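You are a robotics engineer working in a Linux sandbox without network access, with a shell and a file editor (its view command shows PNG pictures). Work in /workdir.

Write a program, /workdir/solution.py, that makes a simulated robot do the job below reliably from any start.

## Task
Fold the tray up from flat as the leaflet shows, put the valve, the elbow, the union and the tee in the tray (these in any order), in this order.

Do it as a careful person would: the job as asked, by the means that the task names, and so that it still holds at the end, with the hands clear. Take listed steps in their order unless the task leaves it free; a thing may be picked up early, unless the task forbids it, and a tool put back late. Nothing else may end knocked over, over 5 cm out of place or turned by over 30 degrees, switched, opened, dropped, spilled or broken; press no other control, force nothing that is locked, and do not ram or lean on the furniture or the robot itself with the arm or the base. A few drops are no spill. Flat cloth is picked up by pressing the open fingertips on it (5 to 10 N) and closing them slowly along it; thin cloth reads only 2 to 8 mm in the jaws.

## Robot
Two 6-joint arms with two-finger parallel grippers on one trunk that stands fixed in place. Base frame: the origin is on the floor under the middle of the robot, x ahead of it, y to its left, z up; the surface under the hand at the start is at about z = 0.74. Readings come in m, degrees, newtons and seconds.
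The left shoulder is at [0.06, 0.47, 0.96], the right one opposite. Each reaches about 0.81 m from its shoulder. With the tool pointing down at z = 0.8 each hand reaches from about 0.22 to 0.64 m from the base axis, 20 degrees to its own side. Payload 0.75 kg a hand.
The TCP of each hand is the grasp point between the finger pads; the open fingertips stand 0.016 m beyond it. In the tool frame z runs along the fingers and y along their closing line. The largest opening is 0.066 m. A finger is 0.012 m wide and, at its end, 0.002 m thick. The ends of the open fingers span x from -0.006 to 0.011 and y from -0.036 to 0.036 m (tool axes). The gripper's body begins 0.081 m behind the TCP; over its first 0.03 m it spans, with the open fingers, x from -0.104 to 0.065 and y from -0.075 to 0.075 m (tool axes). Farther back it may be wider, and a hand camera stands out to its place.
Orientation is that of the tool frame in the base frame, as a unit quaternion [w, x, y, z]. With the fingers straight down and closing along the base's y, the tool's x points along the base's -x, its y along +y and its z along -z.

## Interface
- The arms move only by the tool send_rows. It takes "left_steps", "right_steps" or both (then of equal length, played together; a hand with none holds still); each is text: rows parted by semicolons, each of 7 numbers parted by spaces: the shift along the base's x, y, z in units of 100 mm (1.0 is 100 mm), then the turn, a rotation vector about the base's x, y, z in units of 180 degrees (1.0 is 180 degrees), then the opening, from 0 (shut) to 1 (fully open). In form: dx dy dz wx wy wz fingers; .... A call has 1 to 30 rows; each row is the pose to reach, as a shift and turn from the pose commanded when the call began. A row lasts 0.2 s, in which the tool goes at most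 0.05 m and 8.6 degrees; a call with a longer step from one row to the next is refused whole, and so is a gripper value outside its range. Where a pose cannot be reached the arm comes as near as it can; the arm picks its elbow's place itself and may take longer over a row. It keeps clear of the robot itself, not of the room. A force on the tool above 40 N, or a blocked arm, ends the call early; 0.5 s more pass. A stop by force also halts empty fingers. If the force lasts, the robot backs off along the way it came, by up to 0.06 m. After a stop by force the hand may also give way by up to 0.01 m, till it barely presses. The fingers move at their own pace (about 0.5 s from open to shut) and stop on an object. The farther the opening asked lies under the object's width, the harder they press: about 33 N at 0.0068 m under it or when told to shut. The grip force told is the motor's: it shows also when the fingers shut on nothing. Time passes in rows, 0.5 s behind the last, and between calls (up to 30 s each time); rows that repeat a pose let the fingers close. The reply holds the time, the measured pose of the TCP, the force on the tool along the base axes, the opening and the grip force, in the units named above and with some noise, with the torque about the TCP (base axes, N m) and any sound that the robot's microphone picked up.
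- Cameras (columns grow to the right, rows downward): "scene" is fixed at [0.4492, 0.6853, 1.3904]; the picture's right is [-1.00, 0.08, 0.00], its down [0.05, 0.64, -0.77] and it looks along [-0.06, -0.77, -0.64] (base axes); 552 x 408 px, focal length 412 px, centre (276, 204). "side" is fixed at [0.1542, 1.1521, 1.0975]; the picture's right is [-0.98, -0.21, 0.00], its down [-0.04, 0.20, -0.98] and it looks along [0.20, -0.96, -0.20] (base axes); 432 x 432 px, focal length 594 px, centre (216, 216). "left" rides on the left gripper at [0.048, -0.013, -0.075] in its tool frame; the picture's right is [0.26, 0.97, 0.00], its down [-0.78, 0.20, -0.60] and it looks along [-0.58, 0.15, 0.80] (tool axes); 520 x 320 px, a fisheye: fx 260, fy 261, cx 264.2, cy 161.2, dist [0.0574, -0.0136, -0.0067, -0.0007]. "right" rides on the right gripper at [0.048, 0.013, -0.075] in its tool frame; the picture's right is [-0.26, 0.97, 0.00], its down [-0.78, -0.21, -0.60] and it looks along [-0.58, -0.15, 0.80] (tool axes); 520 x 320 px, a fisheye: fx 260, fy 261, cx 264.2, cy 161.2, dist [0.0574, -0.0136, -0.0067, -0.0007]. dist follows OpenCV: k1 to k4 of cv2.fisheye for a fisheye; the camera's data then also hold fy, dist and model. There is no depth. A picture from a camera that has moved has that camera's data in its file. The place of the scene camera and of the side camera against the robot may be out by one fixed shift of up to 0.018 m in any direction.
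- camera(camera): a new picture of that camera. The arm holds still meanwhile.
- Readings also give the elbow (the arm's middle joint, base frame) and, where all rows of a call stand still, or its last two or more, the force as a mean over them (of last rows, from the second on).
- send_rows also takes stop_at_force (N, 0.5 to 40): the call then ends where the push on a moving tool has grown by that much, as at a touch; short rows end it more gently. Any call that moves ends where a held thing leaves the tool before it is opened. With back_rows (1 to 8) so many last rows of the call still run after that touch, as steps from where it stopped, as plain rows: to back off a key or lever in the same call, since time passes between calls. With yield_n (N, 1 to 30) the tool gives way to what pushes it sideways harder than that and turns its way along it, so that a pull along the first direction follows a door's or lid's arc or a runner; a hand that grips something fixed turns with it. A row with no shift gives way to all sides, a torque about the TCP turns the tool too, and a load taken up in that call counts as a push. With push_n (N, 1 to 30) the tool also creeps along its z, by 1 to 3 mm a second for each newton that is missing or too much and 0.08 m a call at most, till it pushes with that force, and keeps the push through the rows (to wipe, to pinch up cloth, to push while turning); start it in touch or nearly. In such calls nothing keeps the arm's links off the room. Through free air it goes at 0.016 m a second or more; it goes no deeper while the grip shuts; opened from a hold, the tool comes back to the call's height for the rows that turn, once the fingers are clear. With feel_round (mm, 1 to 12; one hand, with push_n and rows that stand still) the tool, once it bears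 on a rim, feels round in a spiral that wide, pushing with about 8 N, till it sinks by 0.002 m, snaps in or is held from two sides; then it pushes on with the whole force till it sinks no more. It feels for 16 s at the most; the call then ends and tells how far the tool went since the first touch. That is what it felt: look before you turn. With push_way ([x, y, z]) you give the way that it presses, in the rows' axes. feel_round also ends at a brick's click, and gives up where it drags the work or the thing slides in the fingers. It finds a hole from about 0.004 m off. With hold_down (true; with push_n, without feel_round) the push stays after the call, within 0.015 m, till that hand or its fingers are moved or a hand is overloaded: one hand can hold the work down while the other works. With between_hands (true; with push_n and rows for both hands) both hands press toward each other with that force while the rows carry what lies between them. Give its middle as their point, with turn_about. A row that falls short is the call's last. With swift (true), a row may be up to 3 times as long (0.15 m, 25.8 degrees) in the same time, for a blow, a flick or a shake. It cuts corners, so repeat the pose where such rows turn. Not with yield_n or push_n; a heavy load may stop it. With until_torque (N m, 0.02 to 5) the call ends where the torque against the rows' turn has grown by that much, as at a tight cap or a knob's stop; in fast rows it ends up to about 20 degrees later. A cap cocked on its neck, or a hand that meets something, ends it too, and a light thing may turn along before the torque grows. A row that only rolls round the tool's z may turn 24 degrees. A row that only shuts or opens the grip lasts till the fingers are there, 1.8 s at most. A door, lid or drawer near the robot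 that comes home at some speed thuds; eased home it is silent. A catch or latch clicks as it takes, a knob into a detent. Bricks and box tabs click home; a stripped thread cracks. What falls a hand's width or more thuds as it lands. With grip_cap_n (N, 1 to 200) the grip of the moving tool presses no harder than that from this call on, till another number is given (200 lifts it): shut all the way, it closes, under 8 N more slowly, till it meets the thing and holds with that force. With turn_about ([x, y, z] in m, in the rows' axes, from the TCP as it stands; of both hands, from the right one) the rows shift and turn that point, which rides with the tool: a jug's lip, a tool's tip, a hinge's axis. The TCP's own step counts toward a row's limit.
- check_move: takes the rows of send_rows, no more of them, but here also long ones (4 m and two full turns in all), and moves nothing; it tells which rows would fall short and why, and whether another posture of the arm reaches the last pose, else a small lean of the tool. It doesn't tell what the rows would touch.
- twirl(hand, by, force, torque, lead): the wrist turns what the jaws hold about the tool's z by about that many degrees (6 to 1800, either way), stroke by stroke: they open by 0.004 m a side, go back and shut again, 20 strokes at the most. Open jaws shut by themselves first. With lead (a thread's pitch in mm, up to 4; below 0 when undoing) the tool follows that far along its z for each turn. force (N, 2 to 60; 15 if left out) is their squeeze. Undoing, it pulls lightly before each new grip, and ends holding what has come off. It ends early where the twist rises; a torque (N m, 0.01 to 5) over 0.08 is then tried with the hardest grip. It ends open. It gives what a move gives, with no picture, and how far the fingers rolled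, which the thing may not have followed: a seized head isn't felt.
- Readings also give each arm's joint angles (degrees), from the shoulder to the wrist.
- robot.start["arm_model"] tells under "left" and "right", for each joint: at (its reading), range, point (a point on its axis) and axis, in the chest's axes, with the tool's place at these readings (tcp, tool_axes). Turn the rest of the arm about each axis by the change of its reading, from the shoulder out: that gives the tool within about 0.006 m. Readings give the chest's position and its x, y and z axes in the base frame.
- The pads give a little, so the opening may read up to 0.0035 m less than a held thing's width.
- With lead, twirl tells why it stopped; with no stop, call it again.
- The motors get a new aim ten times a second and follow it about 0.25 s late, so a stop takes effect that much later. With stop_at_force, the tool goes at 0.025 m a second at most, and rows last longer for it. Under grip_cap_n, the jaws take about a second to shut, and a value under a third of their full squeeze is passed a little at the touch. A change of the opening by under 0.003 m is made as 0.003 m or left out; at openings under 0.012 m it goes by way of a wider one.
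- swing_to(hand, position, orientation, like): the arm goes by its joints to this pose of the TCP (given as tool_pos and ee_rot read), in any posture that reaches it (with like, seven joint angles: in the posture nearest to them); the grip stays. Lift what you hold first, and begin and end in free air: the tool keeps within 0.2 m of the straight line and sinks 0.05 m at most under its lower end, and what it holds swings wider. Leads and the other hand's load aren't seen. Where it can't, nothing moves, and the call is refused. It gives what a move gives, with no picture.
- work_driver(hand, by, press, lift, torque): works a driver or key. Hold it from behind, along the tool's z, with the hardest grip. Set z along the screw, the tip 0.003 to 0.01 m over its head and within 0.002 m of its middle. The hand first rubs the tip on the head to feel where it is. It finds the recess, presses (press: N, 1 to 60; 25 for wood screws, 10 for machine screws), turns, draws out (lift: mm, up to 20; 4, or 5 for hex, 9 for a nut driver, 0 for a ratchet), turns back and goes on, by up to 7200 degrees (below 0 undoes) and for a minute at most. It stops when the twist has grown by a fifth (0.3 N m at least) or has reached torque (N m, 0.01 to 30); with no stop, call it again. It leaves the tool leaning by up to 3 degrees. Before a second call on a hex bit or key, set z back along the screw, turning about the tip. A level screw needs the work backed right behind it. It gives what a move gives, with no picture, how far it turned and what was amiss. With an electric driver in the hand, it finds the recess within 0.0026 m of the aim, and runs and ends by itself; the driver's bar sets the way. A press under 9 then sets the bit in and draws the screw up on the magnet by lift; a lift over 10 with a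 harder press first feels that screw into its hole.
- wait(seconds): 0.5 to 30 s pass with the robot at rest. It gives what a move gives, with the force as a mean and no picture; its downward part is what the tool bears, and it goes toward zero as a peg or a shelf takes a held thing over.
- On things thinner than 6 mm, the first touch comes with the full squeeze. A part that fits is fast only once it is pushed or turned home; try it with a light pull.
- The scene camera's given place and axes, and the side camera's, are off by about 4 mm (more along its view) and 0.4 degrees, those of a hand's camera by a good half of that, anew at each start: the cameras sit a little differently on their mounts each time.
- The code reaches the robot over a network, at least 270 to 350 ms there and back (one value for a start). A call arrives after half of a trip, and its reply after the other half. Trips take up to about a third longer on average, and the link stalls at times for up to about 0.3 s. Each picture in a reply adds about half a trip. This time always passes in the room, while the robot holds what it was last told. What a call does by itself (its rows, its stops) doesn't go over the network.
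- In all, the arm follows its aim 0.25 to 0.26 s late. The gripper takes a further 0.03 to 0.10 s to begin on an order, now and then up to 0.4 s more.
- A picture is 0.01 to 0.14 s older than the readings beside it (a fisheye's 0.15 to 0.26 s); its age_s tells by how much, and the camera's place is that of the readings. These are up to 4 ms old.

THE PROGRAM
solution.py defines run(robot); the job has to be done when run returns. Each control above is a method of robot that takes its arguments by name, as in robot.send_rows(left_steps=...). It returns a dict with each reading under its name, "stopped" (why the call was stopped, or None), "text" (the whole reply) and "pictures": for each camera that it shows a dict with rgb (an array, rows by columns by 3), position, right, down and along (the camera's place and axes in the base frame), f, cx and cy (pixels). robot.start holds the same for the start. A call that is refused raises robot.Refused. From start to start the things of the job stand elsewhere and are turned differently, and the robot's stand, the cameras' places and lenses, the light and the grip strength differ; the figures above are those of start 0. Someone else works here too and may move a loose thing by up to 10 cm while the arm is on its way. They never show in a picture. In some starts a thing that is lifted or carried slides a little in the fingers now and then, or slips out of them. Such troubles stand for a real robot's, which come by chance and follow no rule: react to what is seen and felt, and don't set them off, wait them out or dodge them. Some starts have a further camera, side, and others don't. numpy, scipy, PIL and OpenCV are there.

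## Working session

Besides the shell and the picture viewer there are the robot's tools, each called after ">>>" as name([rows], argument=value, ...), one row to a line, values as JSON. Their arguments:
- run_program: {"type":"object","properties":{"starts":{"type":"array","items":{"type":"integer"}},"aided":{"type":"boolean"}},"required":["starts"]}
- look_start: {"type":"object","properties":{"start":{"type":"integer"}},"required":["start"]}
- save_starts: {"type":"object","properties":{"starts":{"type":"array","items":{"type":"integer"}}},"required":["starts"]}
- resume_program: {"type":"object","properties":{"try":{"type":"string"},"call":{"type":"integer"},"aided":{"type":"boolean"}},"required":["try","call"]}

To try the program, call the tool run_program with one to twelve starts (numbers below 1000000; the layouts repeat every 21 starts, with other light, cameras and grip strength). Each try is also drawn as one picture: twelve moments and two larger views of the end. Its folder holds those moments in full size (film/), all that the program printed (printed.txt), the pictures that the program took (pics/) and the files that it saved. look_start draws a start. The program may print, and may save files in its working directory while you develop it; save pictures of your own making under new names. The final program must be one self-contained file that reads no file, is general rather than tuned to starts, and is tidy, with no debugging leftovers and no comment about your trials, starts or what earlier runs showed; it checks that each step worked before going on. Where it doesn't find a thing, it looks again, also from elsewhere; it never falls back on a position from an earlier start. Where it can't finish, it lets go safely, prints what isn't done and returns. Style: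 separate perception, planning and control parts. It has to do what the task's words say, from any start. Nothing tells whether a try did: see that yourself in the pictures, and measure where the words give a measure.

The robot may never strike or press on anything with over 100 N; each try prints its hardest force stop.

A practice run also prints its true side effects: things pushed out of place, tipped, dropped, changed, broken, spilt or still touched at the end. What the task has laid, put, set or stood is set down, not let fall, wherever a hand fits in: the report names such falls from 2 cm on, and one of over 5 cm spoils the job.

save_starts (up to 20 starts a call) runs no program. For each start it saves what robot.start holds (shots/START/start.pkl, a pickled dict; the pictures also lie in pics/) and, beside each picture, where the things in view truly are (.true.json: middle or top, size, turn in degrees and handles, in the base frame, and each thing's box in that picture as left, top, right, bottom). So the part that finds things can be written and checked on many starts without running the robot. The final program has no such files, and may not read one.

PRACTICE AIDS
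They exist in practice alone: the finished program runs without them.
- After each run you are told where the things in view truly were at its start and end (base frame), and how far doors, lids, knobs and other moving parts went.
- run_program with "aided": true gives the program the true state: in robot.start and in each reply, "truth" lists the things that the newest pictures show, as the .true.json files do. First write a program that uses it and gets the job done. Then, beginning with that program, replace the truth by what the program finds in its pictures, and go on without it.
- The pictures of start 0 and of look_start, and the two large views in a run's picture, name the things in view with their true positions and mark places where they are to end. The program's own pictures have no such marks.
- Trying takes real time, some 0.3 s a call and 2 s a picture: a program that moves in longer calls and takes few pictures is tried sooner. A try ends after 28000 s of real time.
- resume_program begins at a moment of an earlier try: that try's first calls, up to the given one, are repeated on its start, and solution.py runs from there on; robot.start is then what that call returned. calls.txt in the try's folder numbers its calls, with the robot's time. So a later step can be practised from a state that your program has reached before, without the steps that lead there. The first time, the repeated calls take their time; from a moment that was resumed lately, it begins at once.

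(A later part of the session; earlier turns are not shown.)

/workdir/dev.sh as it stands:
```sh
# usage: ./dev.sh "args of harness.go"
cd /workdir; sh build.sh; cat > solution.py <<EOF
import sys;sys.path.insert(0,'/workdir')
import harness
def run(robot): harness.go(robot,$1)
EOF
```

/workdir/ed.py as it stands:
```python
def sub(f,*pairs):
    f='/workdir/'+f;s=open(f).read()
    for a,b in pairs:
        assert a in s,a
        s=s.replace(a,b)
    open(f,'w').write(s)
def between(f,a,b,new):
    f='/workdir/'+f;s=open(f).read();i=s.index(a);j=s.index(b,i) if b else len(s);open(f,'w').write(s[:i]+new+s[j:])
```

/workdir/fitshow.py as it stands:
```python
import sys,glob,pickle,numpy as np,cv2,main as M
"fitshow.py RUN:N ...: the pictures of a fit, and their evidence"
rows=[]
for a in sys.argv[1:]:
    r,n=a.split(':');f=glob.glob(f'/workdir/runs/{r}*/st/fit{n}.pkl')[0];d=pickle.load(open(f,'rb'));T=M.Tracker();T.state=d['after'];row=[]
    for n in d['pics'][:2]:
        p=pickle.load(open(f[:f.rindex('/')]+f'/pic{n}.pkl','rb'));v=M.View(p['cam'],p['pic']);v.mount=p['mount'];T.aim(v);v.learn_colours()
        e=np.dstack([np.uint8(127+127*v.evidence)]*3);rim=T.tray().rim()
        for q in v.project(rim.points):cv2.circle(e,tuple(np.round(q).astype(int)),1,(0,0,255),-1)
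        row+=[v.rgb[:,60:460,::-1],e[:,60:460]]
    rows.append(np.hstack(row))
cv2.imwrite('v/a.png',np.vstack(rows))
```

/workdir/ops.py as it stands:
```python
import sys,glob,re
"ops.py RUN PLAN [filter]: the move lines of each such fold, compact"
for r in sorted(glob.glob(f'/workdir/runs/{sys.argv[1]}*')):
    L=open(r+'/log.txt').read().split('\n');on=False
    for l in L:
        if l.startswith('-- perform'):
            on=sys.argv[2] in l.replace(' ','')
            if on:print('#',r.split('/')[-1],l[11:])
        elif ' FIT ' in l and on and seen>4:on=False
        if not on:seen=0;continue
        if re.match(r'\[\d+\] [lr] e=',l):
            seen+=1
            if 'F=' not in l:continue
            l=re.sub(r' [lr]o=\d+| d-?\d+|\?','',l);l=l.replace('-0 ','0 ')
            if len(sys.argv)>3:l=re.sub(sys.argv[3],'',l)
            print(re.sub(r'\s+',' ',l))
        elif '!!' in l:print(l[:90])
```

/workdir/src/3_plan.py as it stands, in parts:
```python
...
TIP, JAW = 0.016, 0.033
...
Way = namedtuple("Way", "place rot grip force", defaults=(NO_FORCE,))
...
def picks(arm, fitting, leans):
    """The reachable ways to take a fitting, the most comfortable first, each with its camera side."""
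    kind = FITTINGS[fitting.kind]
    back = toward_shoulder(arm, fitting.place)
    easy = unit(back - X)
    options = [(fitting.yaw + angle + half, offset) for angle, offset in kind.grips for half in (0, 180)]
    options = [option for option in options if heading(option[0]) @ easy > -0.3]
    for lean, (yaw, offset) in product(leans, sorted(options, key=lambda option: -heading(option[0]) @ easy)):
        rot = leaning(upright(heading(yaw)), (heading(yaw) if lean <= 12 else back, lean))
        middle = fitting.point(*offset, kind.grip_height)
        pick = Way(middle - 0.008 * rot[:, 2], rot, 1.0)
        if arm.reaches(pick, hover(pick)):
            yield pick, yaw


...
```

>>> resume_program(try="056_start62", call=285, aided=true)

```text
start 62: the program ran to its end; ended at 1011 s after 107 calls; force stops 0; side effects: none; picture: runs/059_start62/film.png
truly, at the start (base frame, m): tray middle [0.417, -0.125, 0.741], turned -118.0 degrees; valve middle [0.681, 0.194, 0.763], turned 83.0 degrees; tray inside top [0.42, -0.127, 0.743], turned -118.0 degrees; elbow middle [0.367, -0.497, 0.752], turned -118.0 degrees; union middle [0.302, 0.216, 0.761], turned 16.0 degrees; tee middle [0.447, -0.361, 0.752], turned -20.0 degrees; tray left front ear middle [0.393, 0.042, 0.741], turned to 0.0 degrees (shut 90.0, open 0.0); tray right back ear middle [0.441, -0.293, 0.741], turned to 0.0 degrees (shut 90.0, open 0.0); tray right wall top middle [0.337, -0.275, 0.741], turned to 0.0 degrees (shut 90.0, open 0.0); tray right outer wall middle [0.353, -0.247, 0.741], turned to 0.0 degrees (shut 90.0, open 0.0); tray right inner wall middle [0.323, -0.304, 0.741], turned to 0.0 degrees (shut 90.0, open 0.0); tray front wall middle [0.328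, -0.078, 0.741], turned to 0.0 degrees (shut 90.0, open 0.0); tray left outer wall middle [0.481, -0.004, 0.741], turned to 0.0 degrees (shut 90.0, open 0.0); tray left wall top middle [0.496, 0.025, 0.741], turned to 0.0 degrees (shut 90.0, open 0.0); tray left inner wall middle [0.511, 0.053, 0.741], turned to 0.0 degrees (shut 90.0, open 0.0); tray back wall middle [0.506, -0.172, 0.741], turned to 0.0 degrees (shut 90.0, open 0.0)
truly, at the end (base frame, m): tray middle [0.43, -0.004, 0.741], turned -75.0 degrees; valve middle [0.453, 0.047, 0.766], turned -165.0 degrees; tray inside top [0.434, -0.003, 0.743], turned -75.0 degrees; elbow middle [0.48, -0.034, 0.755], turned -79.0 degrees; union middle [0.383, 0.027, 0.764], turned 15.0 degrees; tee middle [0.417, -0.051, 0.755], turned 16.0 degrees; tray right wall top middle [0.458, -0.106, 0.8], turned to 89.5 degrees (shut 90.0, open 0.0); tray left wall top middle [0.403, 0.098, 0.8], turned to 90.1 degrees (shut 90.0, open 0.0); tray right outer wall middle [0.458, -0.109, 0.771], turned to 89.5 degrees (shut 90.0, open 0.0); tray left outer wall middle [0.402, 0.101, 0.771], turned to 89.5 degrees (shut 90.0, open 0.0); tray right inner wall middle [0.457, -0.102, 0.771], turned to 89.8 degrees (shut 90.0, open 0.0); tray left inner wall middle [0.404, 0.094, 0.771], turned to 89.2 degrees (shut 90.0, open 0.0); tray right back ear middle [0.496, -0.095, 0.77], turned to 89.6 degrees (shut 90.0, open 0.0); tray left back ear middle [0.441, 0.108, 0.77], turned to 89.6 degrees (shut 90.0, open 0.0); tray right front ear middle [0.419, -0.116, 0.77], turned to 89.6 degrees (shut 90.0, open 0.0); tray left front ear middle [0.364, 0.087, 0.77], turned to 89.6 degrees (shut 90.0, open 0.0)
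truly, parts that move: tray left front ear turns from 90 (shut) to 0 (open) degrees: 0 at the start, -75.5 to 112 on the way, 89.6 at the end; tray right back ear turns from 90 (shut) to 0 (open) degrees: 0 at the start, -73.4 to 140.4 on the way, 89.6 at the end; tray right wall top turns from 90 (shut) to 0 (open) degrees: 0 at the start, 0 to 99.9 on the way, 89.5 at the end; tray right outer wall turns from 90 (shut) to 0 (open) degrees: 0 at the start, 0 to 90.4 on the way, 89.5 at the end; tray right inner wall turns from 90 (shut) to 0 (open) degrees: 0 at the start, -4.3 to 109.3 on the way, 89.8 at the end; tray front wall turns from 90 (shut) to 0 (open) degrees: 0 at the start, 0 to 160.2 on the way, 89.3 at the end; tray left outer wall turns from 90 (shut) to 0 (open) degrees: 0 at the start, 0 to 90.9 on the way, 89.5 at the end; tray left wall top turns from 90 (shut) to 0 (open) degrees: 0 at the start, 0 to 98.2 on the way, 90.1 at the end
```

```bash
cd /workdir; python3 sum.py 059 | head -30; python3 sum.py 059 286 312 | cut -c1-75 | head -40
```

```text
#### /workdir/runs/059_start62
[288] FIND valve 0.89 3/-2;
[306]    (430 -4 15.0) W 89 89 E 90 90 90 90 L 90 90 89 R 90 90 90 
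[309] FIND valve 0.78 2/-1;
[313] FIND valve 0.77 4/5;
[331]    (430 -4 15.0) W 89 89 E 90 90 90 90 L 90 90 89 R 90 90 90 
[331] FIND valve 0.82 5/0;
[334] FIND union 0.78 3/0;
[348]    (430 -4 15.0) W 89 89 E 90 90 90 90 L 90 90 89 R 90 90 90 
[348] FIND union 0.90 3/0; valve 0.82 5/0;
[351] FIND elbow 0.89 6/1;
[370]    (430 -4 15.0) W 89 89 E 90 90 90 90 L 90 90 89 R 90 90 90 
[370] FIND union 0.90 3/0; valve 0.83 5/0; elbow 0.76 4/-2;
[373] FIND tee 0.92 5/0;
[392]    (430 -4 15.0) W 89 89 E 90 90 90 90 L 90 90 89 R 90 90 90 
[392] FIND union 0.90 3/0; valve 0.83 5/0; tee 0.60 5/-4; elbow 0.60 4/-2;
UNDONE 0

#### /workdir/runs/059_start62
[286] r e=[-2 -1  1]/0.3 d-0 (430 -4 15.0) W 89 89 E 90 90 90 90? L 90 90 8
[287] l e=[0 1 0]/0.3 d4 (430 -4 15.0) W 89 89? E 90 90 90 90 L 90 90 89 R 
[288] FIND valve 0.89 (684 194) err 3/-2;
[289] l e=[ 0  0 -4]/0.5 d4 (430 -4 15.0) W 89 89? E 90 90 90 90 L 90 90 89
[290] l e=[-1  0 -1]/0.3 d4 (430 -4 15.0) W 89 89? E 90 90 90 90 L 90 90 89
[291] l e=[-4  0 11]/0.5 d4 F=[  8 -10  10] (430 -4 15.0) W 89 89? E 90 90 
[292] l e=[-4  0  6]/0.6 d4 (430 -4 15.0) W 89 89? E 90 90 90 90 L 90 90 89
[293] l e=[ 0 -4 -7]/0.7 d4 F=[-4  5 -3] (430 -4 15.0) W 89 89? E 90 90 90 
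[294] l e=[ 0 -1 -1]/0.2 d4 (430 -4 15.0) W 89 89? E 90 90 90? 90 L 90 90 8
[295] l e=[ 2 -1 -2]/0.4 d4 (430 -4 15.0) W 89 89? E 90 90 90? 90 L 90 90 8
[296] l e=[ 1 -2 -2]/0.6 d4 (430 -4 15.0) W 89 89? E 90 90 90? 90 L 90 90 8
[297] l e=[ 2 -3 -3]/0.8 d4 (430 -4 15.0) W 89 89? E 90 90 90? 90 L 90 90 8
[298] l e=[ 2 -3 -3]/0.7 d4 (430 -4 15.0) W 89 89? E 90 90 90? 90 L 90 90 8
[299] l e=[ 1 -2 -3]/0.4 d4 (430 -4 15.0) W 89 89? E 90 90 90? 90 L 90 90 8
[300] l e=[1 1 0]/0.2 d4 (430 -4 15.0) W 89 89? E 90 90 90? 90 L 90 90 89 R
[301] l e=[1 1 1]/0.5 d4 (430 -4 15.0) W 89 89? E 90 90 90? 90 L 90 90 89 R
[302] l e=[1 1 1]/1.0 d4 (430 -4 15.0) W 89 89? E 90 90 90? 90 L 90 90 89 R
[303] l e=[-1  1  3]/0.4 d4 (430 -4 15.0) W 89 89? E 90 90 90? 90 L 90 90 8
[304] l e=[ 0 -1  1]/0.2 d4 r e=[0 1 0]/0.4 d-0 (430 -4 15.0) W 89? 89? E 9
[306] FIT True 1.01 (434 -1 14.6) W 92 88 E 84 83 85 83 L 89 74 99 R 90 83 
      true (430 -4 15.0) W 89? 89? E 90 90 90 90 L 90 90 89 R 90 90 90
[307] r e=[-2  1  1]/0.4 d-0 (430 -4 15.0) W 89 89 E 90 90 90 90? L 90 90 8
[308] l e=[0 1 2]/0.4 d4 (430 -4 15.0) W 89 89? E 90 90 90? 90 L 90 90 89 R
[309] FIND valve 0.78 (474 380) err 2/-1;
[310] r e=[-2  0  1]/0.4 d-0 (430 -4 15.0) W 89 89? E 90 90 90? 90 L 90 90 
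[312] l e=[-1  1  2]/0.4 d4 (430 -4 15.0) W 89 89? E 90 90 90? 90 L 90 90 8
```

```bash
cd /workdir; python3 - <<'EOF'
from ed import *
sub('src/3_plan.py',('''        pick = Way(middle - 0.008 * rot[:, 2], rot, 1.0)
''','''        lowest = kind.grip_height + (TIP - 0.008) * rot[2, 2] - JAW * abs(rot[2, 1])
        pick = Way(middle - 0.008 * rot[:, 2] + max(0.0, -0.004 - lowest) * Z, rot, 1.0)
'''))
EOF
sh dev.sh ""
```

```text
(no output)
```

>>> run_program(starts=[64,66,67,69,71,73], aided=true)

```text
start 64: the program ran to its end; ended at 909 s after 333 calls; force stops 0; side effects: none; picture: runs/060_start64/film.png
truly, at the start (base frame, m): tray middle [0.444, -0.136, 0.741], turned -132.0 degrees; valve middle [0.58, 0.286, 0.763], turned -173.0 degrees; tray inside top [0.447, -0.139, 0.743], turned -132.0 degrees; elbow middle [0.56, -0.375, 0.752], turned 56.0 degrees; union middle [0.318, 0.223, 0.761], turned -171.0 degrees; tee middle [0.361, -0.433, 0.752], turned 59.0 degrees; tray left front ear middle [0.461, 0.032, 0.741], turned to 0.0 degrees (shut 90.0, open 0.0); tray front wall middle [0.369, -0.069, 0.741], turned to 0.0 degrees (shut 90.0, open 0.0); tray right outer wall middle [0.353, -0.239, 0.741], turned to 0.0 degrees (shut 90.0, open 0.0); tray right wall top middle [0.332, -0.263, 0.741], turned to 0.0 degrees (shut 90.0, open 0.0); tray right inner wall middle [0.311, -0.287, 0.741], turned to 0.0 degrees (shut 90.0, open 0.0); tray right front ear middle [0.279, -0.173, 0.741], turned to 0.0 degrees (shut 90.0, open 0.0); tray right back ear middle [0.428, -0.305, 0.741], turned to 0.0 degrees (shut 90.0, open 0.0); tray left outer wall middle [0.536, -0.033, 0.741], turned to 0.0 degrees (shut 90.0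, open 0.0); tray left wall top middle [0.557, -0.009, 0.741], turned to 0.0 degrees (shut 90.0, open 0.0); tray left inner wall middle [0.578, 0.015, 0.741], turned to 0.0 degrees (shut 90.0, open 0.0)
truly, at the end (base frame, m): tray middle [0.423, -0.01, 0.741], turned -76.0 degrees; valve middle [0.58, 0.286, 0.763], turned -173.0 degrees; tray inside top [0.427, -0.009, 0.743], turned -76.0 degrees; elbow middle [0.56, -0.375, 0.752], turned 56.0 degrees; union middle [0.312, 0.352, 0.761], turned -178.0 degrees; tee middle [0.361, -0.433, 0.752], turned 59.0 degrees; tray right front ear middle [0.407, -0.128, 0.773], turned to 79.4 degrees (shut 90.0, open 0.0); tray right back ear middle [0.491, -0.109, 0.771], turned to 76.4 degrees (shut 90.0, open 0.0); tray right inner wall middle [0.471, -0.206, 0.742], turned to -0.0 degrees (shut 90.0, open 0.0); tray left front ear middle [0.355, 0.088, 0.773], turned to 78.7 degrees (shut 90.0, open 0.0); tray left back ear middle [0.438, 0.109, 0.771], turned to 77.7 degrees (shut 90.0, open 0.0); tray right wall top middle [0.463, -0.175, 0.742], turned to 0.1 degrees (shut 90.0, open 0.0); tray left inner wall middle [0.376, 0.186, 0.742], turned to -0.0 degrees (shut 90.0, open 0.0); tray left wall top middle [0.383, 0.155, 0.742], turned to -0.2 degrees (shut 90.0, open 0.0); tray right outer wall middle [0.455, -0.143, 0.742], turned to 0.1 degrees (shut 90.0, open 0.0); tray left outer wall middle [0.391, 0.124, 0.742], turned to 0.2 degrees (shut 90.0, open 0.0)
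truly, parts that move: tray left front ear turns from 90 (shut) to 0 (open) degrees: 0 at the start, -72.8 to 133.6 on the way, 78.7 at the end; tray front wall turns from 90 (shut) to 0 (open) degrees: 0 at the start, 0 to 159.3 on the way, 83.7 at the end; tray right outer wall turns from 90 (shut) to 0 (open) degrees: 0 at the start, 0 to 4.1 on the way, 0.1 at the end; tray right wall top turns from 90 (shut) to 0 (open) degrees: 0 at the start, 0 to 0.1 on the way, 0.1 at the end; tray right inner wall turns from 90 (shut) to 0 (open) degrees: 0 at the start, 0 to 0 on the way, -0 at the end; tray right front ear turns from 90 (shut) to 0 (open) degrees: 0 at the start, -72.8 to 135.3 on the way, 79.4 at the end; tray right back ear turns from 90 (shut) to 0 (open) degrees: 0 at the start, -69.5 to 130.2 on the way, 76.4 at the end; tray left outer wall turns from 90 (shut) to 0 (open) degrees: 0 at the start, 0 to 3.1 on the way, 0.2 at the end

start 66: the program ran to its end; ended at 1004 s after 405 calls; force stops 0; side effects: none; picture: runs/060_start66/film.png
truly, at the start (base frame, m): tray middle [0.465, -0.084, 0.741], turned 107.0 degrees; valve middle [0.371, 0.282, 0.763], turned -162.0 degrees; tray inside top [0.461, -0.085, 0.743], turned 107.0 degrees; elbow middle [0.64, -0.14, 0.752], turned 32.0 degrees; union middle [0.593, 0.177, 0.761], turned 52.0 degrees; tee middle [0.578, -0.396, 0.752], turned -18.0 degrees; tray left back ear middle [0.409, -0.243, 0.741], turned to 0.0 degrees (shut 90.0, open 0.0); tray back wall middle [0.369, -0.112, 0.741], turned to -0.0 degrees (shut 90.0, open 0.0); tray right inner wall middle [0.407, 0.11, 0.741], turned to 0.0 degrees (shut 90.0, open 0.0); tray right wall top middle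 [0.417, 0.079, 0.741], turned to 0.0 degrees (shut 90.0, open 0.0); tray right back ear middle [0.331, 0.019, 0.741], turned to 0.0 degrees (shut 90.0, open 0.0); tray right outer wall middle [0.426, 0.048, 0.741], turned to 0.0 degrees (shut 90.0, open 0.0); tray left outer wall middle [0.504, -0.215, 0.741], turned to -0.0 degrees (shut 90.0, open 0.0); tray left wall top middle [0.514, -0.246, 0.741], turned to 0.0 degrees (shut 90.0, open 0.0); tray left inner wall middle [0.523, -0.277, 0.741], turned to 0.0 degrees (shut 90.0, open 0.0); tray right front ear middle [0.521, 0.076, 0.742], turned to 0.0 degrees (shut 90.0, open 0.0)
truly, at the end (base frame, m): tray middle [0.45, -0.006, 0.741], turned 106.0 degrees; valve middle [0.476, 0.046, 0.766], turned -165.0 degrees; tray inside top [0.446, -0.007, 0.743], turned 106.0 degrees; elbow middle [0.494, -0.038, 0.755], turned 18.0 degrees; union middle [0.409, 0.026, 0.764], turned 63.0 degrees; tee middle [0.436, -0.055, 0.755], turned 15.0 degrees; tray left wall top middle [0.478, -0.107, 0.8], turned to 87.5 degrees (shut 90.0, open 0.0); tray right wall top middle [0.421, 0.095, 0.8], turned to 80.3 degrees (shut 90.0, open 0.0); tray left outer wall middle [0.479, -0.111, 0.771], turned to 89.5 degrees (shut 90.0, open 0.0); tray right outer wall middle [0.42, 0.098, 0.771], turned to 89.6 degrees (shut 90.0, open 0.0); tray left inner wall middle [0.477, -0.104, 0.771], turned to 91.8 degrees (shut 90.0, open 0.0); tray right inner wall middle [0.422, 0.092, 0.772], turned to 98.9 degrees (shut 90.0, open 0.0); tray left front ear middle [0.516, -0.097, 0.77], turned to 89.6 degrees (shut 90.0, open 0.0); tray right front ear middle [0.459, 0.106, 0.77], turned to 89.6 degrees (shut 90.0, open 0.0);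 tray left back ear middle [0.44, -0.118, 0.77], turned to 89.6 degrees (shut 90.0, open 0.0); tray right back ear middle [0.383, 0.084, 0.77], turned to 89.6 degrees (shut 90.0, open 0.0)
truly, parts that move: tray left back ear turns from 90 (shut) to 0 (open) degrees: 0 at the start, -69.6 to 140.2 on the way, 89.6 at the end; tray back wall turns from 90 (shut) to 0 (open) degrees: -0 at the start, -0 to 158.2 on the way, 89.3 at the end; tray right inner wall turns from 90 (shut) to 0 (open) degrees: 0 at the start, -3.3 to 109.3 on the way, 98.9 at the end; tray right wall top turns from 90 (shut) to 0 (open) degrees: 0 at the start, -0.3 to 98.9 on the way, 80.3 at the end; tray right back ear turns from 90 (shut) to 0 (open) degrees: 0 at the start, -69.6 to 129.5 on the way, 89.6 at the end; tray right outer wall turns from 90 (shut) to 0 (open) degrees: 0 at the start, 0 to 90.8 on the way, 89.6 at the end; tray left outer wall turns from 90 (shut) to 0 (open) degrees: -0 at the start, -0 to 90.4 on the way, 89.5 at the end; tray left wall top turns from 90 (shut) to 0 (open) degrees: 0 at the start, -0.6 to 98.8 on the way, 87.5 at the end

start 67: the program ran to its end; ended at 1076 s after 413 calls; force stops 0; side effects: none; picture: runs/060_start67/film.png
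truly, at the start (base frame, m): tray middle [0.412, 0.15, 0.741], turned -104.0 degrees; valve middle [0.475, 0.457, 0.763], turned -64.0 degrees; tray inside top [0.416, 0.149, 0.743], turned -104.0 degrees; elbow middle [0.362, -0.356, 0.752], turned 163.0 degrees; union middle [0.289, 0.365, 0.761], turned -18.0 degrees; tee middle [0.469, -0.212, 0.752], turned 156.0 degrees; tray right inner wall middle [0.362, -0.045, 0.741], turned to 0.0 degrees (shut 90.0, open 0.0); tray right wall top middle [0.37, -0.015, 0.741], turned to 0.0 degrees (shut 90.0, open 0.0); tray right outer wall middle [0.378, 0.017, 0.741], turned to 0.0 degrees (shut 90.0, open 0.0); tray right front ear middle [0.282, 0.042, 0.741], turned to 0.0 degrees (shut 90.0, open 0.0); tray front wall middle [0.315, 0.175, 0.741], turned to 0.0 degrees (shut 90.0, open 0.0); tray right back ear middle [0.474, -0.007, 0.741], turned to 0.0 degrees (shut 90.0, open 0.0); tray left front ear middle [0.35, 0.308, 0.741], turned to 0.0 degrees (shut 90.0, open 0.0); tray left outer wall middle [0.447, 0.283, 0.741], turned to 0.0 degrees (shut 90.0, open 0.0); tray left wall top middle [0.455, 0.315, 0.741], turned to 0.0 degrees (shut 90.0, open 0.0); tray left inner wall middle [0.463, 0.345, 0.741], turned to 0.0 degrees (shut 90.0, open 0.0)
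truly, at the end (base frame, m): tray middle [0.429, 0.009, 0.741], turned -72.0 degrees; valve middle [0.475, 0.457, 0.763], turned -64.0 degrees; tray inside top [0.433, 0.01, 0.743], turned -72.0 degrees; elbow middle [0.362, -0.356, 0.752], turned 163.0 degrees; union middle [0.306, 0.446, 0.761], turned -45.0 degrees; tee middle [0.475, -0.373, 0.752], turned 156.0 degrees; tray left inner wall middle [0.377, 0.167, 0.815], turned to 5.4 degrees (shut 90.0, open 0.0); tray left wall top middle [0.382, 0.15, 0.788], turned to 1.4 degrees (shut 90.0, open 0.0); tray left outer wall middle [0.389, 0.13, 0.764], turned to 49.4 degrees (shut 90.0, open 0.0); tray right back ear middle [0.507, -0.08, 0.775], turned to 84.0 degrees (shut 90.0, open 0.0); tray right inner wall middle [0.492, -0.183, 0.742], turned to -0.0 degrees (shut 90.0, open 0.0); tray left back ear middle [0.438, 0.13, 0.775], turned to 77.4 degrees (shut 90.0, open 0.0); tray right front ear middle [0.422, -0.111, 0.774], turned to 77.8 degrees (shut 90.0, open 0.0); tray left front ear middle [0.352, 0.1, 0.774], turned to 80.1 degrees (shut 90.0, open 0.0); tray right wall top middle [0.482, -0.152, 0.742], turned to 0.1 degrees (shut 90.0, open 0.0); tray right outer wall middle [0.472, -0.122, 0.742], turned to 0.1 degrees (shut 90.0, open 0.0)
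truly, parts that move: tray right inner wall turns from 90 (shut) to 0 (open) degrees: 0 at the start, 0 to 0 on the way, -0 at the end; tray right wall top turns from 90 (shut) to 0 (open) degrees: 0 at the start, 0 to 0.1 on the way, 0.1 at the end; tray right outer wall turns from 90 (shut) to 0 (open) degrees: 0 at the start, 0 to 4 on the way, 0.1 at the end; tray right front ear turns from 90 (shut) to 0 (open) degrees: 0 at the start, -75 to 131.9 on the way, 77.8 at the end; tray front wall turns from 90 (shut) to 0 (open) degrees: 0 at the start, 0 to 160 on the way, 81.4 at the end; tray right back ear turns from 90 (shut) to 0 (open) degrees: 0 at the start, -72.9 to 142 on the way, 84 at the end; tray left front ear turns from 90 (shut) to 0 (open) degrees: 0 at the start, -75 to 130.8 on the way, 80.1 at the end; tray left outer wall turns from 90 (shut) to 0 (open) degrees: 0 at the start, 0 to 91.3 on the way, 49.4 at the end

start 69: the program ran to its end; ended at 606 s after 225 calls; force stops 0; side effects: none; picture: runs/060_start69/film.png
truly, at the start (base frame, m): tray middle [0.351, -0.132, 0.741], turned 108.0 degrees; valve middle [0.586, 0.136, 0.763], turned 15.0 degrees; tray inside top [0.347, -0.133, 0.743], turned 108.0 degrees; elbow middle [0.58, -0.31, 0.752], turned 21.0 degrees; union middle [0.4, 0.298, 0.761], turned 16.0 degrees; tee middle [0.582, -0.122, 0.752], turned 71.0 degrees; tray right wall top middle [0.297, 0.03, 0.741], turned to 0.0 degrees (shut 90.0, open 0.0); tray right inner wall middle [0.287, 0.06, 0.741], turned to 0.0 degrees (shut 90.0, open 0.0); tray right front ear middle [0.401, 0.03, 0.741], turned to 0.0 degrees (shut 90.0, open 0.0); tray right outer wall middle [0.307, -0.001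, 0.741], turned to 0.0 degrees (shut 90.0, open 0.0); tray right back ear middle [0.213, -0.033, 0.741], turned to 0.0 degrees (shut 90.0, open 0.0); tray left outer wall middle [0.394, -0.262, 0.741], turned to 0.0 degrees (shut 90.0, open 0.0); tray front wall middle [0.446, -0.1, 0.741], turned to 0.0 degrees (shut 90.0, open 0.0); tray left wall top middle [0.405, -0.293, 0.741], turned to 0.0 degrees (shut 90.0, open 0.0); tray left back ear middle [0.3, -0.293, 0.741], turned to 0.0 degrees (shut 90.0, open 0.0); tray left inner wall middle [0.415, -0.323, 0.741], turned to 0.0 degrees (shut 90.0, open 0.0)
truly, at the end (base frame, m): tray middle [0.434, 0.004, 0.741], turned 105.0 degrees; valve middle [0.461, 0.392, 0.763], turned 9.0 degrees; tray inside top [0.43, 0.003, 0.743], turned 105.0 degrees; elbow middle [0.58, -0.31, 0.752], turned 21.0 degrees; union middle [0.342, 0.372, 0.761], turned 15.0 degrees; tee middle [0.477, -0.444, 0.752], turned 73.0 degrees; tray right back ear middle [0.364, 0.098, 0.773], turned to 82.0 degrees (shut 90.0, open 0.0); tray right inner wall middle [0.382, 0.199, 0.742], turned to -0.0 degrees (shut 90.0, open 0.0); tray right front ear middle [0.444, 0.123, 0.769], turned to 76.2 degrees (shut 90.0, open 0.0); tray left front ear middle [0.501, -0.09, 0.769], turned to 83.8 degrees (shut 90.0, open 0.0); tray right wall top middle [0.39, 0.168, 0.742], turned to 0.1 degrees (shut 90.0, open 0.0); tray left inner wall middle [0.487, -0.191, 0.742], turned to -0.0 degrees (shut 90.0, open 0.0); tray left wall top middle [0.479, -0.16, 0.742], turned to 0.0 degrees (shut 90.0, open 0.0); tray right outer wall middle [0.398, 0.137, 0.742], turned to 0.0 degrees (shut 90.0, open 0.0); tray left outer wall middle [0.47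, -0.129, 0.742], turned to 0.0 degrees (shut 90.0, open 0.0); tray left back ear middle [0.375, -0.145, 0.767], turned to -42.2 degrees (shut 90.0, open 0.0)
truly, parts that move: tray right wall top turns from 90 (shut) to 0 (open) degrees: 0 at the start, 0 to 0.1 on the way, 0.1 at the end; tray right inner wall turns from 90 (shut) to 0 (open) degrees: 0 at the start, 0 to 0 on the way, -0 at the end; tray right front ear turns from 90 (shut) to 0 (open) degrees: 0 at the start, -71.7 to 128.7 on the way, 76.2 at the end; tray right outer wall turns from 90 (shut) to 0 (open) degrees: 0 at the start, 0 to 3.3 on the way, 0 at the end; tray right back ear turns from 90 (shut) to 0 (open) degrees: 0 at the start, -74.3 to 138.5 on the way, 82 at the end; tray left outer wall turns from 90 (shut) to 0 (open) degrees: 0 at the start, 0 to 3.8 on the way, 0 at the end; tray front wall turns from 90 (shut) to 0 (open) degrees: 0 at the start, 0 to 158.9 on the way, 90.2 at the end; tray left wall top turns from 90 (shut) to 0 (open) degrees: 0 at the start, 0 to 0.1 on the way, 0 at the end

start 71: the program ran to its end; ended at 1099 s after 458 calls; force stops 1, the hardest at 40 N; side effects: none; picture: runs/060_start71/film.png
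truly, at the start (base frame, m): tray middle [0.496, -0.022, 0.741], turned 92.0 degrees; valve middle [0.562, 0.345, 0.763], turned -73.0 degrees; tray inside top [0.492, -0.022, 0.743], turned 92.0 degrees; elbow middle [0.33, -0.148, 0.752], turned -138.0 degrees; union middle [0.618, 0.25, 0.761], turned -134.0 degrees; tee middle [0.479, -0.312, 0.752], turned 106.0 degrees; tray left back ear middle [0.401, -0.162, 0.741], turned to 0.0 degrees (shut 90.0, open 0.0); tray back wall middle [0.395, -0.025, 0.741], turned to 0.0 degrees (shut 90.0, open 0.0); tray left outer wall middle [0.5, -0.159, 0.741], turned to 0.0 degrees (shut 90.0, open 0.0); tray left wall top middle [0.501, -0.192, 0.741], turned to 0.0 degrees (shut 90.0, open 0.0); tray left inner wall middle [0.502, -0.223, 0.741], turned to 0.0 degrees (shut 90.0, open 0.0); tray right back ear middle [0.392, 0.112, 0.741], turned to 0.0 degrees (shut 90.0, open 0.0); tray right outer wall middle [0.491, 0.116, 0.741], turned to 0.0 degrees (shut 90.0, open 0.0); tray right wall top middle [0.49, 0.148, 0.741], turned to 0.0 degrees (shut 90.0, open 0.0); tray left front ear middle [0.599, -0.155, 0.741], turned to 0.0 degrees (shut 90.0, open 0.0); tray right inner wall middle [0.489, 0.18, 0.741], turned to 0.0 degrees (shut 90.0, open 0.0)
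truly, at the end (base frame, m): tray middle [0.444, 0.002, 0.741], turned 107.0 degrees; valve middle [0.463, 0.052, 0.766], turned 18.0 degrees; tray inside top [0.44, 0.001, 0.743], turned 107.0 degrees; elbow middle [0.486, -0.028, 0.755], turned -163.0 degrees; union middle [0.394, 0.034, 0.764], turned -118.0 degrees; tee middle [0.478, -0.407, 0.752], turned 105.0 degrees; tray right wall top middle [0.413, 0.103, 0.8], turned to 80.1 degrees (shut 90.0, open 0.0); tray left wall top middle [0.474, -0.099, 0.8], turned to 80.2 degrees (shut 90.0, open 0.0); tray right outer wall middle [0.412, 0.106, 0.771], turned to 89.6 degrees (shut 90.0, open 0.0); tray left outer wall middle [0.475, -0.102, 0.771], turned to 89.6 degrees (shut 90.0, open 0.0); tray right inner wall middle [0.414, 0.099, 0.772], turned to 99.1 degrees (shut 90.0, open 0.0); tray left inner wall middle [0.473, -0.095, 0.772], turned to 99.0 degrees (shut 90.0, open 0.0); tray right front ear middle [0.451, 0.114, 0.77], turned to 89.6 degrees (shut 90.0, open 0.0); tray right back ear middle [0.375, 0.091, 0.77], turned to 89.6 degrees (shut 90.0, open 0.0); tray left back ear middle [0.436, -0.11, 0.77], turned to 89.6 degrees (shut 90.0, open 0.0); tray left front ear middle [0.512, -0.087, 0.77], turned to 89.6 degrees (shut 90.0, open 0.0)
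truly, parts that move: tray left back ear turns from 90 (shut) to 0 (open) degrees: 0 at the start, -71.2 to 132.6 on the way, 89.6 at the end; tray back wall turns from 90 (shut) to 0 (open) degrees: 0 at the start, 0 to 158.6 on the way, 89.2 at the end; tray left outer wall turns from 90 (shut) to 0 (open) degrees: 0 at the start, 0 to 90.4 on the way, 89.6 at the end; tray left wall top turns from 90 (shut) to 0 (open) degrees: 0 at the start, 0 to 100 on the way, 80.2 at the end; tray left inner wall turns from 90 (shut) to 0 (open) degrees: 0 at the start, -4 to 108.7 on the way, 99 at the end; tray right back ear turns from 90 (shut) to 0 (open) degrees: 0 at the start, -71.2 to 136.8 on the way, 89.6 at the end; tray right outer wall turns from 90 (shut) to 0 (open) degrees: 0 at the start, 0 to 90.5 on the way, 89.6 at the end; tray right wall top turns from 90 (shut) to 0 (open) degrees: 0 at the start, -0.2 to 98.2 on the way, 80.1 at the end

start 73: the program ran to its end; ended at 1192 s after 463 calls; force stops 1, the hardest at 41 N; side effects: none; picture: runs/060_start73/film.png
truly, at the start (base frame, m): tray middle [0.454, 0.072, 0.741], turned -116.0 degrees; valve middle [0.285, 0.246, 0.763], turned -19.0 degrees; tray inside top [0.458, 0.071, 0.743], turned -116.0 degrees; elbow middle [0.431, -0.284, 0.752], turned 96.0 degrees; union middle [0.644, 0.218, 0.761], turned -176.0 degrees; tee middle [0.597, -0.363, 0.752], turned -166.0 degrees; tray right inner wall middle [0.367, -0.109, 0.741], turned to 0.0 degrees (shut 90.0, open 0.0); tray right wall top middle [0.381, -0.081, 0.741], turned to 0.0 degrees (shut 90.0, open 0.0); tray right outer wall middle [0.395, -0.052, 0.741], turned to 0.0 degrees (shut 90.0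, open 0.0); tray right back ear middle [0.484, -0.094, 0.741], turned to 0.0 degrees (shut 90.0, open 0.0); tray front wall middle [0.363, 0.116, 0.741], turned to 0.0 degrees (shut 90.0, open 0.0); tray right front ear middle [0.305, -0.008, 0.741], turned to 0.0 degrees (shut 90.0, open 0.0); tray left front ear middle [0.424, 0.239, 0.741], turned to 0.0 degrees (shut 90.0, open 0.0); tray left outer wall middle [0.514, 0.196, 0.741], turned to 0.0 degrees (shut 90.0, open 0.0); tray left wall top middle [0.528, 0.226, 0.741], turned to 0.0 degrees (shut 90.0, open 0.0); tray back wall middle [0.545, 0.029, 0.741], turned to 0.0 degrees (shut 90.0, open 0.0)
truly, at the end (base frame, m): tray middle [0.433, -0.003, 0.741], turned -75.0 degrees; valve middle [0.455, 0.049, 0.766], turned 17.0 degrees; tray inside top [0.437, -0.002, 0.743], turned -75.0 degrees; elbow middle [0.483, -0.034, 0.755], turned 106.0 degrees; union middle [0.389, 0.035, 0.764], turned -165.0 degrees; tee middle [0.419, -0.051, 0.755], turned -164.0 degrees; tray right wall top middle [0.461, -0.104, 0.8], turned to 80.0 degrees (shut 90.0, open 0.0); tray left wall top middle [0.405, 0.099, 0.8], turned to 88.8 degrees (shut 90.0, open 0.0); tray right outer wall middle [0.462, -0.107, 0.771], turned to 89.6 degrees (shut 90.0, open 0.0); tray left outer wall middle [0.405, 0.102, 0.771], turned to 89.5 degrees (shut 90.0, open 0.0); tray right inner wall middle [0.46, -0.1, 0.772], turned to 99.1 degrees (shut 90.0, open 0.0); tray left inner wall middle [0.406, 0.095, 0.771], turned to 90.5 degrees (shut 90.0, open 0.0); tray left back ear middle [0.444, 0.109, 0.77], turned to 89.6 degrees (shut 90.0, open 0.0); tray right front ear middle [0.423, -0.115, 0.77], turned to 89.6 degrees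 (shut 90.0, open 0.0); tray right back ear middle [0.499, -0.094, 0.77], turned to 89.6 degrees (shut 90.0, open 0.0); tray left front ear middle [0.367, 0.088, 0.77], turned to 89.6 degrees (shut 90.0, open 0.0)
truly, parts that move: tray right inner wall turns from 90 (shut) to 0 (open) degrees: 0 at the start, -0.2 to 108.8 on the way, 99.1 at the end; tray right wall top turns from 90 (shut) to 0 (open) degrees: 0 at the start, -0.6 to 98.8 on the way, 80 at the end; tray right outer wall turns from 90 (shut) to 0 (open) degrees: 0 at the start, 0 to 90.4 on the way, 89.6 at the end; tray right back ear turns from 90 (shut) to 0 (open) degrees: 0 at the start, -72.3 to 135.7 on the way, 89.6 at the end; tray front wall turns from 90 (shut) to 0 (open) degrees: 0 at the start, 0 to 159.1 on the way, 89.3 at the end; tray right front ear turns from 90 (shut) to 0 (open) degrees: 0 at the start, -72.7 to 131.2 on the way, 89.6 at the end; tray left front ear turns from 90 (shut) to 0 (open) degrees: 0 at the start, -72.7 to 130.5 on the way, 89.6 at the end; tray left outer wall turns from 90 (shut) to 0 (open) degrees: 0 at the start, 0 to 90.7 on the way, 89.5 at the end
```

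```bash
cd /workdir; for s in 64 67 69; do python3 sum.py 060_start$s | grep -v "FIND\|crease_wall\|table edge" | sed 's/ R 0 0 -\?0//; s/ L 0 0 -\?0//' | cut -c1-120 | tail -n +4 | head -24; done
```

```text
Setback: a move ended early (out of reach).
[46]    (416 -1 5.0) W 0 0 E 0 0 0 0 
[53]    (410 3 13.0) W 0 0 E 0 0 0 0 
[99] raise_wall(1,159)   (408 6 13.0) W 93 24 E -38 0 -38 0 
[121] raise_wall(-1,159)   (408 7 13.0) W 93 94 E -38 -39 -38 -39 
[131] fold_ear(1,1)   (410 7 14.0) W 83 94 E 78 -39 -37 -39 
[141] fold_ear(1,-1)   (408 7 14.0) W 83 83 E 78 79 -37 -38 
[151] fold_ear(-1,1)   (410 7 14.0) W 86 83 E 78 79 77 -38 
[162] fold_ear(-1,-1)   (409 8 13.0) W 86 84 E 78 79 77 80 
[176] crease_flap(1,)   (409 4 13.0) W 86 84 E 78 79 77 80 
[188] crease_flap(1,)   (410 3 13.0) W 86 84 E 78 79 77 80 
[200] crease_flap(1,)   (411 2 13.0) W 86 84 E 78 79 77 80 
[212] crease_flap(1,)   (412 1 13.0) W 86 84 E 78 79 77 80 
[224] crease_flap(1,)   (413 -1 13.0) W 86 84 E 78 79 77 80 
[237] crease_flap(1,)   (415 -2 13.0) W 86 84 E 78 79 77 80 
[249] crease_flap(1,)   (416 -3 13.0) W 86 84 E 78 79 76 80 
[261] crease_flap(1,)   (416 -4 13.0) W 86 84 E 78 79 76 80 
[273] crease_flap(1,)   (417 -4 14.0) W 86 84 E 78 79 76 80 L 0 -1 0 
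[285] crease_flap(1,)   (419 -5 14.0) W 86 84 E 78 79 76 80 
[297] crease_flap(1,)   (419 -7 14.0) W 86 84 E 78 79 76 79 
[309] crease_flap(1,)   (420 -8 14.0) W 86 84 E 78 79 76 79 
[321] crease_flap(1,)   (421 -10 13.0) W 86 84 E 78 79 76 79 
[333] crease_flap(1,)   (423 -10 14.0) W 86 84 E 78 79 76 79 
GIVEUP an end wall would not latch
[45]    (412 150 -14.0) W 0 0 E 0 0 0 0 EST y=158
   !! 59 stopped in row 6 (left hand): the held thing left the tool
[115]    (408 12 10.0) W 0 0 E 0 0 0 0 
[123]    (412 -2 13.0) W 0 0 E 0 0 0 0 
[172] raise_wall(1,159)   (417 0 16.0) W 94 21 E -39 0 -39 0 
[195] raise_wall(-1,159)   (418 0 16.0) W 94 95 E -39 -41 -39 -41 
[207] fold_ear(1,1)   (423 0 18.0) W 83 94 E 70 -41 -39 -41 
[218] fold_ear(1,-1)   (422 0 18.0) W 83 86 E 70 77 -39 -41 
[229] fold_ear(-1,1)   (423 0 17.0) W 87 86 E 70 77 84 -41 
[239] fold_ear(-1,-1)   (422 0 18.0) W 87 82 E 70 77 84 78 
[252] crease_flap(1,)   (423 2 18.0) W 87 82 E 70 77 84 78 
[264] crease_flap(1,)   (423 2 18.0) W 87 82 E 70 77 84 78 
[276] crease_flap(1,)   (424 3 18.0) W 87 82 E 70 77 84 78 
[288] crease_flap(1,)   (425 4 18.0) W 87 82 E 70 77 84 78 
[300] crease_flap(1,)   (427 6 18.0) W 87 82 E 70 77 84 78 
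[313] crease_flap(1,)   (427 6 18.0) W 87 82 E 70 77 84 78 
[325] crease_flap(1,)   (428 7 18.0) W 87 82 E 70 77 84 78 
[338] crease_flap(1,)   (428 7 18.0) W 87 82 E 70 77 84 78 
[350] crease_flap(1,)   (429 8 18.0) W 87 82 E 70 77 84 78 
[362] crease_flap(1,)   (429 8 18.0) W 87 82 E 70 77 84 78 
[374] crease_flap(1,)   (430 8 18.0) W 87 82 E 70 77 84 78 L 0 1 1 
[388] crease_flap(1,)   (431 6 18.0) W 87 82 E 70 77 84 78 L 0 1 1 
[401] crease_flap(1,)   (430 5 18.0) W 82 82 E 70 77 84 78 L 6 0 0 
[413] raise_flap(1,)   (429 9 18.0) W 78 81 E 77 80 84 78 L 49 1 5 
[90]    (405 -1 16.0) W 0 0 E 0 0 0 0 
[141] raise_wall(1,159)   (413 2 18.0) W 94 20 E -39 0 -39 0 
[163] raise_wall(-1,159)   (414 2 19.0) W 94 95 E -39 -42 -39 -42 
[174] fold_ear(1,1)   (418 2 20.0) W 83 95 E 76 -42 -39 -42 
[184] fold_ear(1,-1)   (417 2 20.0) W 83 83 E 76 82 -39 -42 
[194] fold_ear(-1,1)   (421 1 19.0) W 87 83 E 76 82 82 -42 
[205] fold_ear(-1,1)   (425 2 18.0) W 89 83 E 76 82 84 -42 
[215] fold_ear(-1,1)   (429 3 16.0) W 88 83 E 76 82 84 -42 
[225] fold_ear(-1,1)   (434 4 15.0) W 90 83 E 76 82 84 -42 
GIVEUP an ear would not fold in
```

```bash
cd /workdir; python3 ops.py 060 'fold_ear(-1,1)' ' L .*' | cut -c1-120 | grep -v " l e=.* r e=" | awk '/^#/{n=0} n++!=1' | head -36; python3 ops.py 060 'crease_flap' ' W .* E [-0-9]* [-0-9]* [-0-9]* [-0-9]*' | cut -c1-120 | awk '/^#/{n=0;c[$2]++;on=c[$2]<=2} on&&n++!=1&&n<6' | head -64
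```

```text
# 060_start64 fold_ear (-1, 1)
[144] l e=[-1 -1 0]/0.3 F=[-4 1 23] (411 7 13.3) W 86 83 E 79 79 -37 -38
[145] r e=[ 3 -2 2]/0.4 F=[-3 -3 1] H=[-3 1 23] (410 7 13.3) W 87 83 E 79 79 128 -38
# 060_start66 fold_ear (-1, 1)
[180] l e=[-3 -3 0]/0.9 F=[-8 1 22] (446 -4 16.3) W 89 83 E 80 76 -32 -38
[181] r e=[ 5 -3 0]/0.8 F=[-3 -4 0] H=[-6 1 22] (445 -3 15.7) W 89 83 E 80 76 128 -37
# 060_start67 fold_ear (-1, 1)
[222] l e=[ 0 -1 0]/0.4 F=[ 2 -1 25] (423 0 16.8) W 87 86 E 70 77 -39 -41
[223] r e=[ 6 -3 1]/0.9 F=[-1 -3 0] H=[ 1 0 26] (423 0 16.8) W 88 86 E 70 77 140 -41
# 060_start69 fold_ear (-1, 1)
[187] l e=[3 0 0]/0.5 F=[ 5 -1 29] (420 2 19.3) W 87 83 E 77 82 -39 -42
[188] r e=[ 7 -3 -1]/0.8 F=[-1 -3 1] H=[ 5 -3 28] (420 2 19.3) W 87 83 E 77 82 136 -42
# 060_start69 fold_ear (-1, 1)
[198] l e=[ 0 -1 0]/0.4 F=[ 4 -2 27] (424 2 18.1) W 88 83 E 77 82 82 -42
[199] r e=[ 8 -3 1]/0.8 F=[-1 -4 1] H=[ 4 -2 28] (424 2 18.1) W 89 83 E 77 82 138 -42
# 060_start69 fold_ear (-1, 1)
[208] l e=[1 1 0]/0.5 F=[ 0 0 25] (429 3 16.3) W 88 83 E 77 82 84 -42
[209] r e=[ 8 -2 1]/0.9 F=[-2 -5 1] H=[-1 0 26] (428 3 16.3) W 89 83 E 77 82 139 -42
# 060_start69 fold_ear (-1, 1)
[218] l e=[-2 -2 0]/0.7 F=[-2 0 23] (434 4 15.0) W 91 83 E 76 82 84 -42
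[219] r e=[ 7 -3 1]/0.7 F=[-2 -4 1] H=[-3 0 21] (434 4 15.0) W 91 83 E 76 82 138 -42
# 060_start71 fold_ear (-1, 1)
[185] l e=[-1 -1 0]/0.6 F=[-3 1 22] (436 3 16.8) W 89 84 E 79 81 -31 -40
[186] r e=[ 3 -1 2]/0.4 F=[-3 -4 0] H=[-3 1 22] (436 3 16.8) W 89 84 E 79 81 132 -40
# 060_start73 fold_ear (-1, 1)
[187] l e=[ 1 -2 0]/0.3 F=[ 0 -1 23] (428 -2 18.1) W 88 83 E 76 77 -38 -39
[188] r e=[ 6 -1 3]/0.2 F=[-2 -4 1] H=[ 0 -1 24] (428 -2 18.1) W 88 83 E 76 77 134 -39
# 060_start73 fold_ear (-1, 1)
[197] l e=[ 1 -2 0]/0.5 F=[ 0 -1 26] (431 -2 16.8) W 89 83 E 76 77 80 -39
[198] r e=[ 7 -2 3]/0.1 F=[-2 -3 1] H=[-4 1 25] (431 -2 16.8) W 89 83 E 76 77 134 -39
# 060_start73 fold_ear (-1, 1)
[208] l e=[-2 -1 0]/0.4 F=[-2 1 20] (437 0 15.7) W 91 83 E 75 77 81 -39
[209] r e=[ 6 -2 0]/0.4 F=[-2 -4 1] H=[-2 2 22] (437 0 15.7) W 91 83 E 75 77 132 -39
# 060_start64 crease_flap (1,)
[167] r e=[0 1 0]/0.7 F=[ 4 7 23] (409 8 13.3) L 0 0 0 R 0 0 -0
[168] l e=[-4 0 1]/0.6 F=[16 -3 11] H=[ 2 4 25] (409 6 13.3) L 0 0 0 R 0 0 -0
[170] l e=[-4 -5 -3]/0.8 F=[ 0 1 -1] H=[-1 1 27] (409 3 13.3) L 0 0 0 R 0 0 -0
# 060_start64 crease_flap (1,)
[179] r e=[ 0 -2 0]/0.3 F=[-2 0 26] (409 4 13.3) L 0 0 0 R 0 0 -0
[180] l e=[-3 2 0]/0.3 F=[17 -2 14] H=[ 0 0 27] (409 4 13.3) L 0 0 0 R 0 0 -0
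[182] l e=[-4 -6 -3]/0.9 F=[ 0 0 -1] H=[-1 0 29] (410 3 13.3) L 0 0 0 R 0 0 -0
# 060_start66 crease_flap (1,)
[200] r e=[ 1 -2 0]/0.5 F=[ 0 2 29] (448 -7 15.7) L 0 0 0 R 0 0 -0
[201] l e=[-5 2 0]/0.5 F=[12 1 8] H=[-1 0 27] (448 -8 15.7) L 0 0 0 R 0 0 -0
[203] l e=[-3 -4 -3]/0.7 F=[ 1 -1 0] H=[-1 0 28] (449 -9 15.7) L 0 0 0 R 0 0 -0
# 060_start66 crease_flap (1,)
[212] r e=[ 0 -2 0]/0.2 F=[ 1 5 26] (450 -8 15.7) L 0 0 0 R 0 0 -0
[213] l e=[-5 -1 0]/0.5 F=[12 -2 7] H=[ 1 4 28] (450 -9 15.7) L 0 0 0 R 0 0 -0
[215] l e=[ 4 -1 -4]/1.4 F=[13 -4 9] H=[ 1 3 27] (450 -10 15.7) L 0 28 27 R 0 0 -0
# 060_start67 crease_flap (1,)
[243] r e=[-1 -2 0]/0.3 F=[-2 -2 27] (423 1 18.1) L 0 0 0 R 0 0 -0
[244] l e=[-15 -6 3]/1.6 F=[ 1 -2 0] H=[-2 -1 27] (423 1 18.1) L 0 0 0 R 0 0 -0
[246] l e=[-1 -4 -1]/0.6 F=[1 0 1] H=[-2 -1 28] (423 1 18.1) L 0 0 0 R 0 0 -0
# 060_start67 crease_flap (1,)
[255] r e=[ 1 -1 0]/0.2 F=[ 0 1 27] (423 2 18.1) L 0 0 0 R 0 0 -0
[256] l e=[-14 -6 3]/1.8 F=[ 2 -2 2] H=[-1 2 26] (423 2 18.1) L 0 0 0 R 0 0 -0
[258] l e=[-1 -3 -1]/0.5 F=[ 2 -1 -1] H=[-2 1 27] (423 2 18.1) L 0 0 0 R 0 0 -0
# 060_start71 crease_flap (1,)
[205] r e=[-2 -1 0]/0.2 F=[-1 1 27] (436 2 17.5) L 0 0 0 R 0 0 -0
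[206] l e=[-4 -1 0]/0.9 F=[15 -1 9] H=[-2 0 28] (436 2 17.5) L 0 0 0 R 0 0 -0
[208] l e=[-2 -5 -2]/0.9 F=[ 1 -1 -1] H=[-3 -1 29] (437 0 17.5) L 0 0 0 R 0 0 -0
# 060_start71 crease_flap (1,)
[217] r e=[-1 1 0]/0.2 F=[ 1 3 24] (439 3 17.5) L 0 0 0 R 0 0 -0
[218] l e=[-3 -1 0]/1.0 F=[15 -2 8] H=[ 0 2 26] (439 2 17.5) L 0 0 0 R 0 0 -0
[220] l e=[ 5 0 -4]/0.9 F=[10 -2 8] H=[-1 1 25] (439 1 17.5) L 0 37 17 R 0 0 -0
# 060_start73 crease_flap (1,)
[229] r e=[0 0 0]/0.4 F=[ 0 3 26] (434 -1 15.7) L 0 0 0 R 0 0 -0
[230] l e=[-4 -5 0]/0.8 F=[12 -3 4] H=[ 0 2 28] (434 -1 15.7) L 0 0 0 R 0 0 -0
[232] l e=[ 2 -2 -3]/1.2 F=[ 6 -2 1] H=[-2 1 30] (435 -4 15.7) L 0 41 15 R 0 0 -0
# 060_start73 crease_flap (-1,)
[289] l e=[ 1 -2 0]/0.4 F=[-3 1 23] (433 0 16.3) L 90 89 90 R 0 0 -0
[290] r e=[2 0 0]/0.4 F=[-13 -1 13] H=[-2 0 24] (433 1 16.3) L 90 89 90 R 0 0 -0
[292] r e=[ 5 -7 -11]/1.3 F=[-1 1 -2] H=[ 0 1 28] (432 3 15.7) L 90 89 90 R 23 11 10
```

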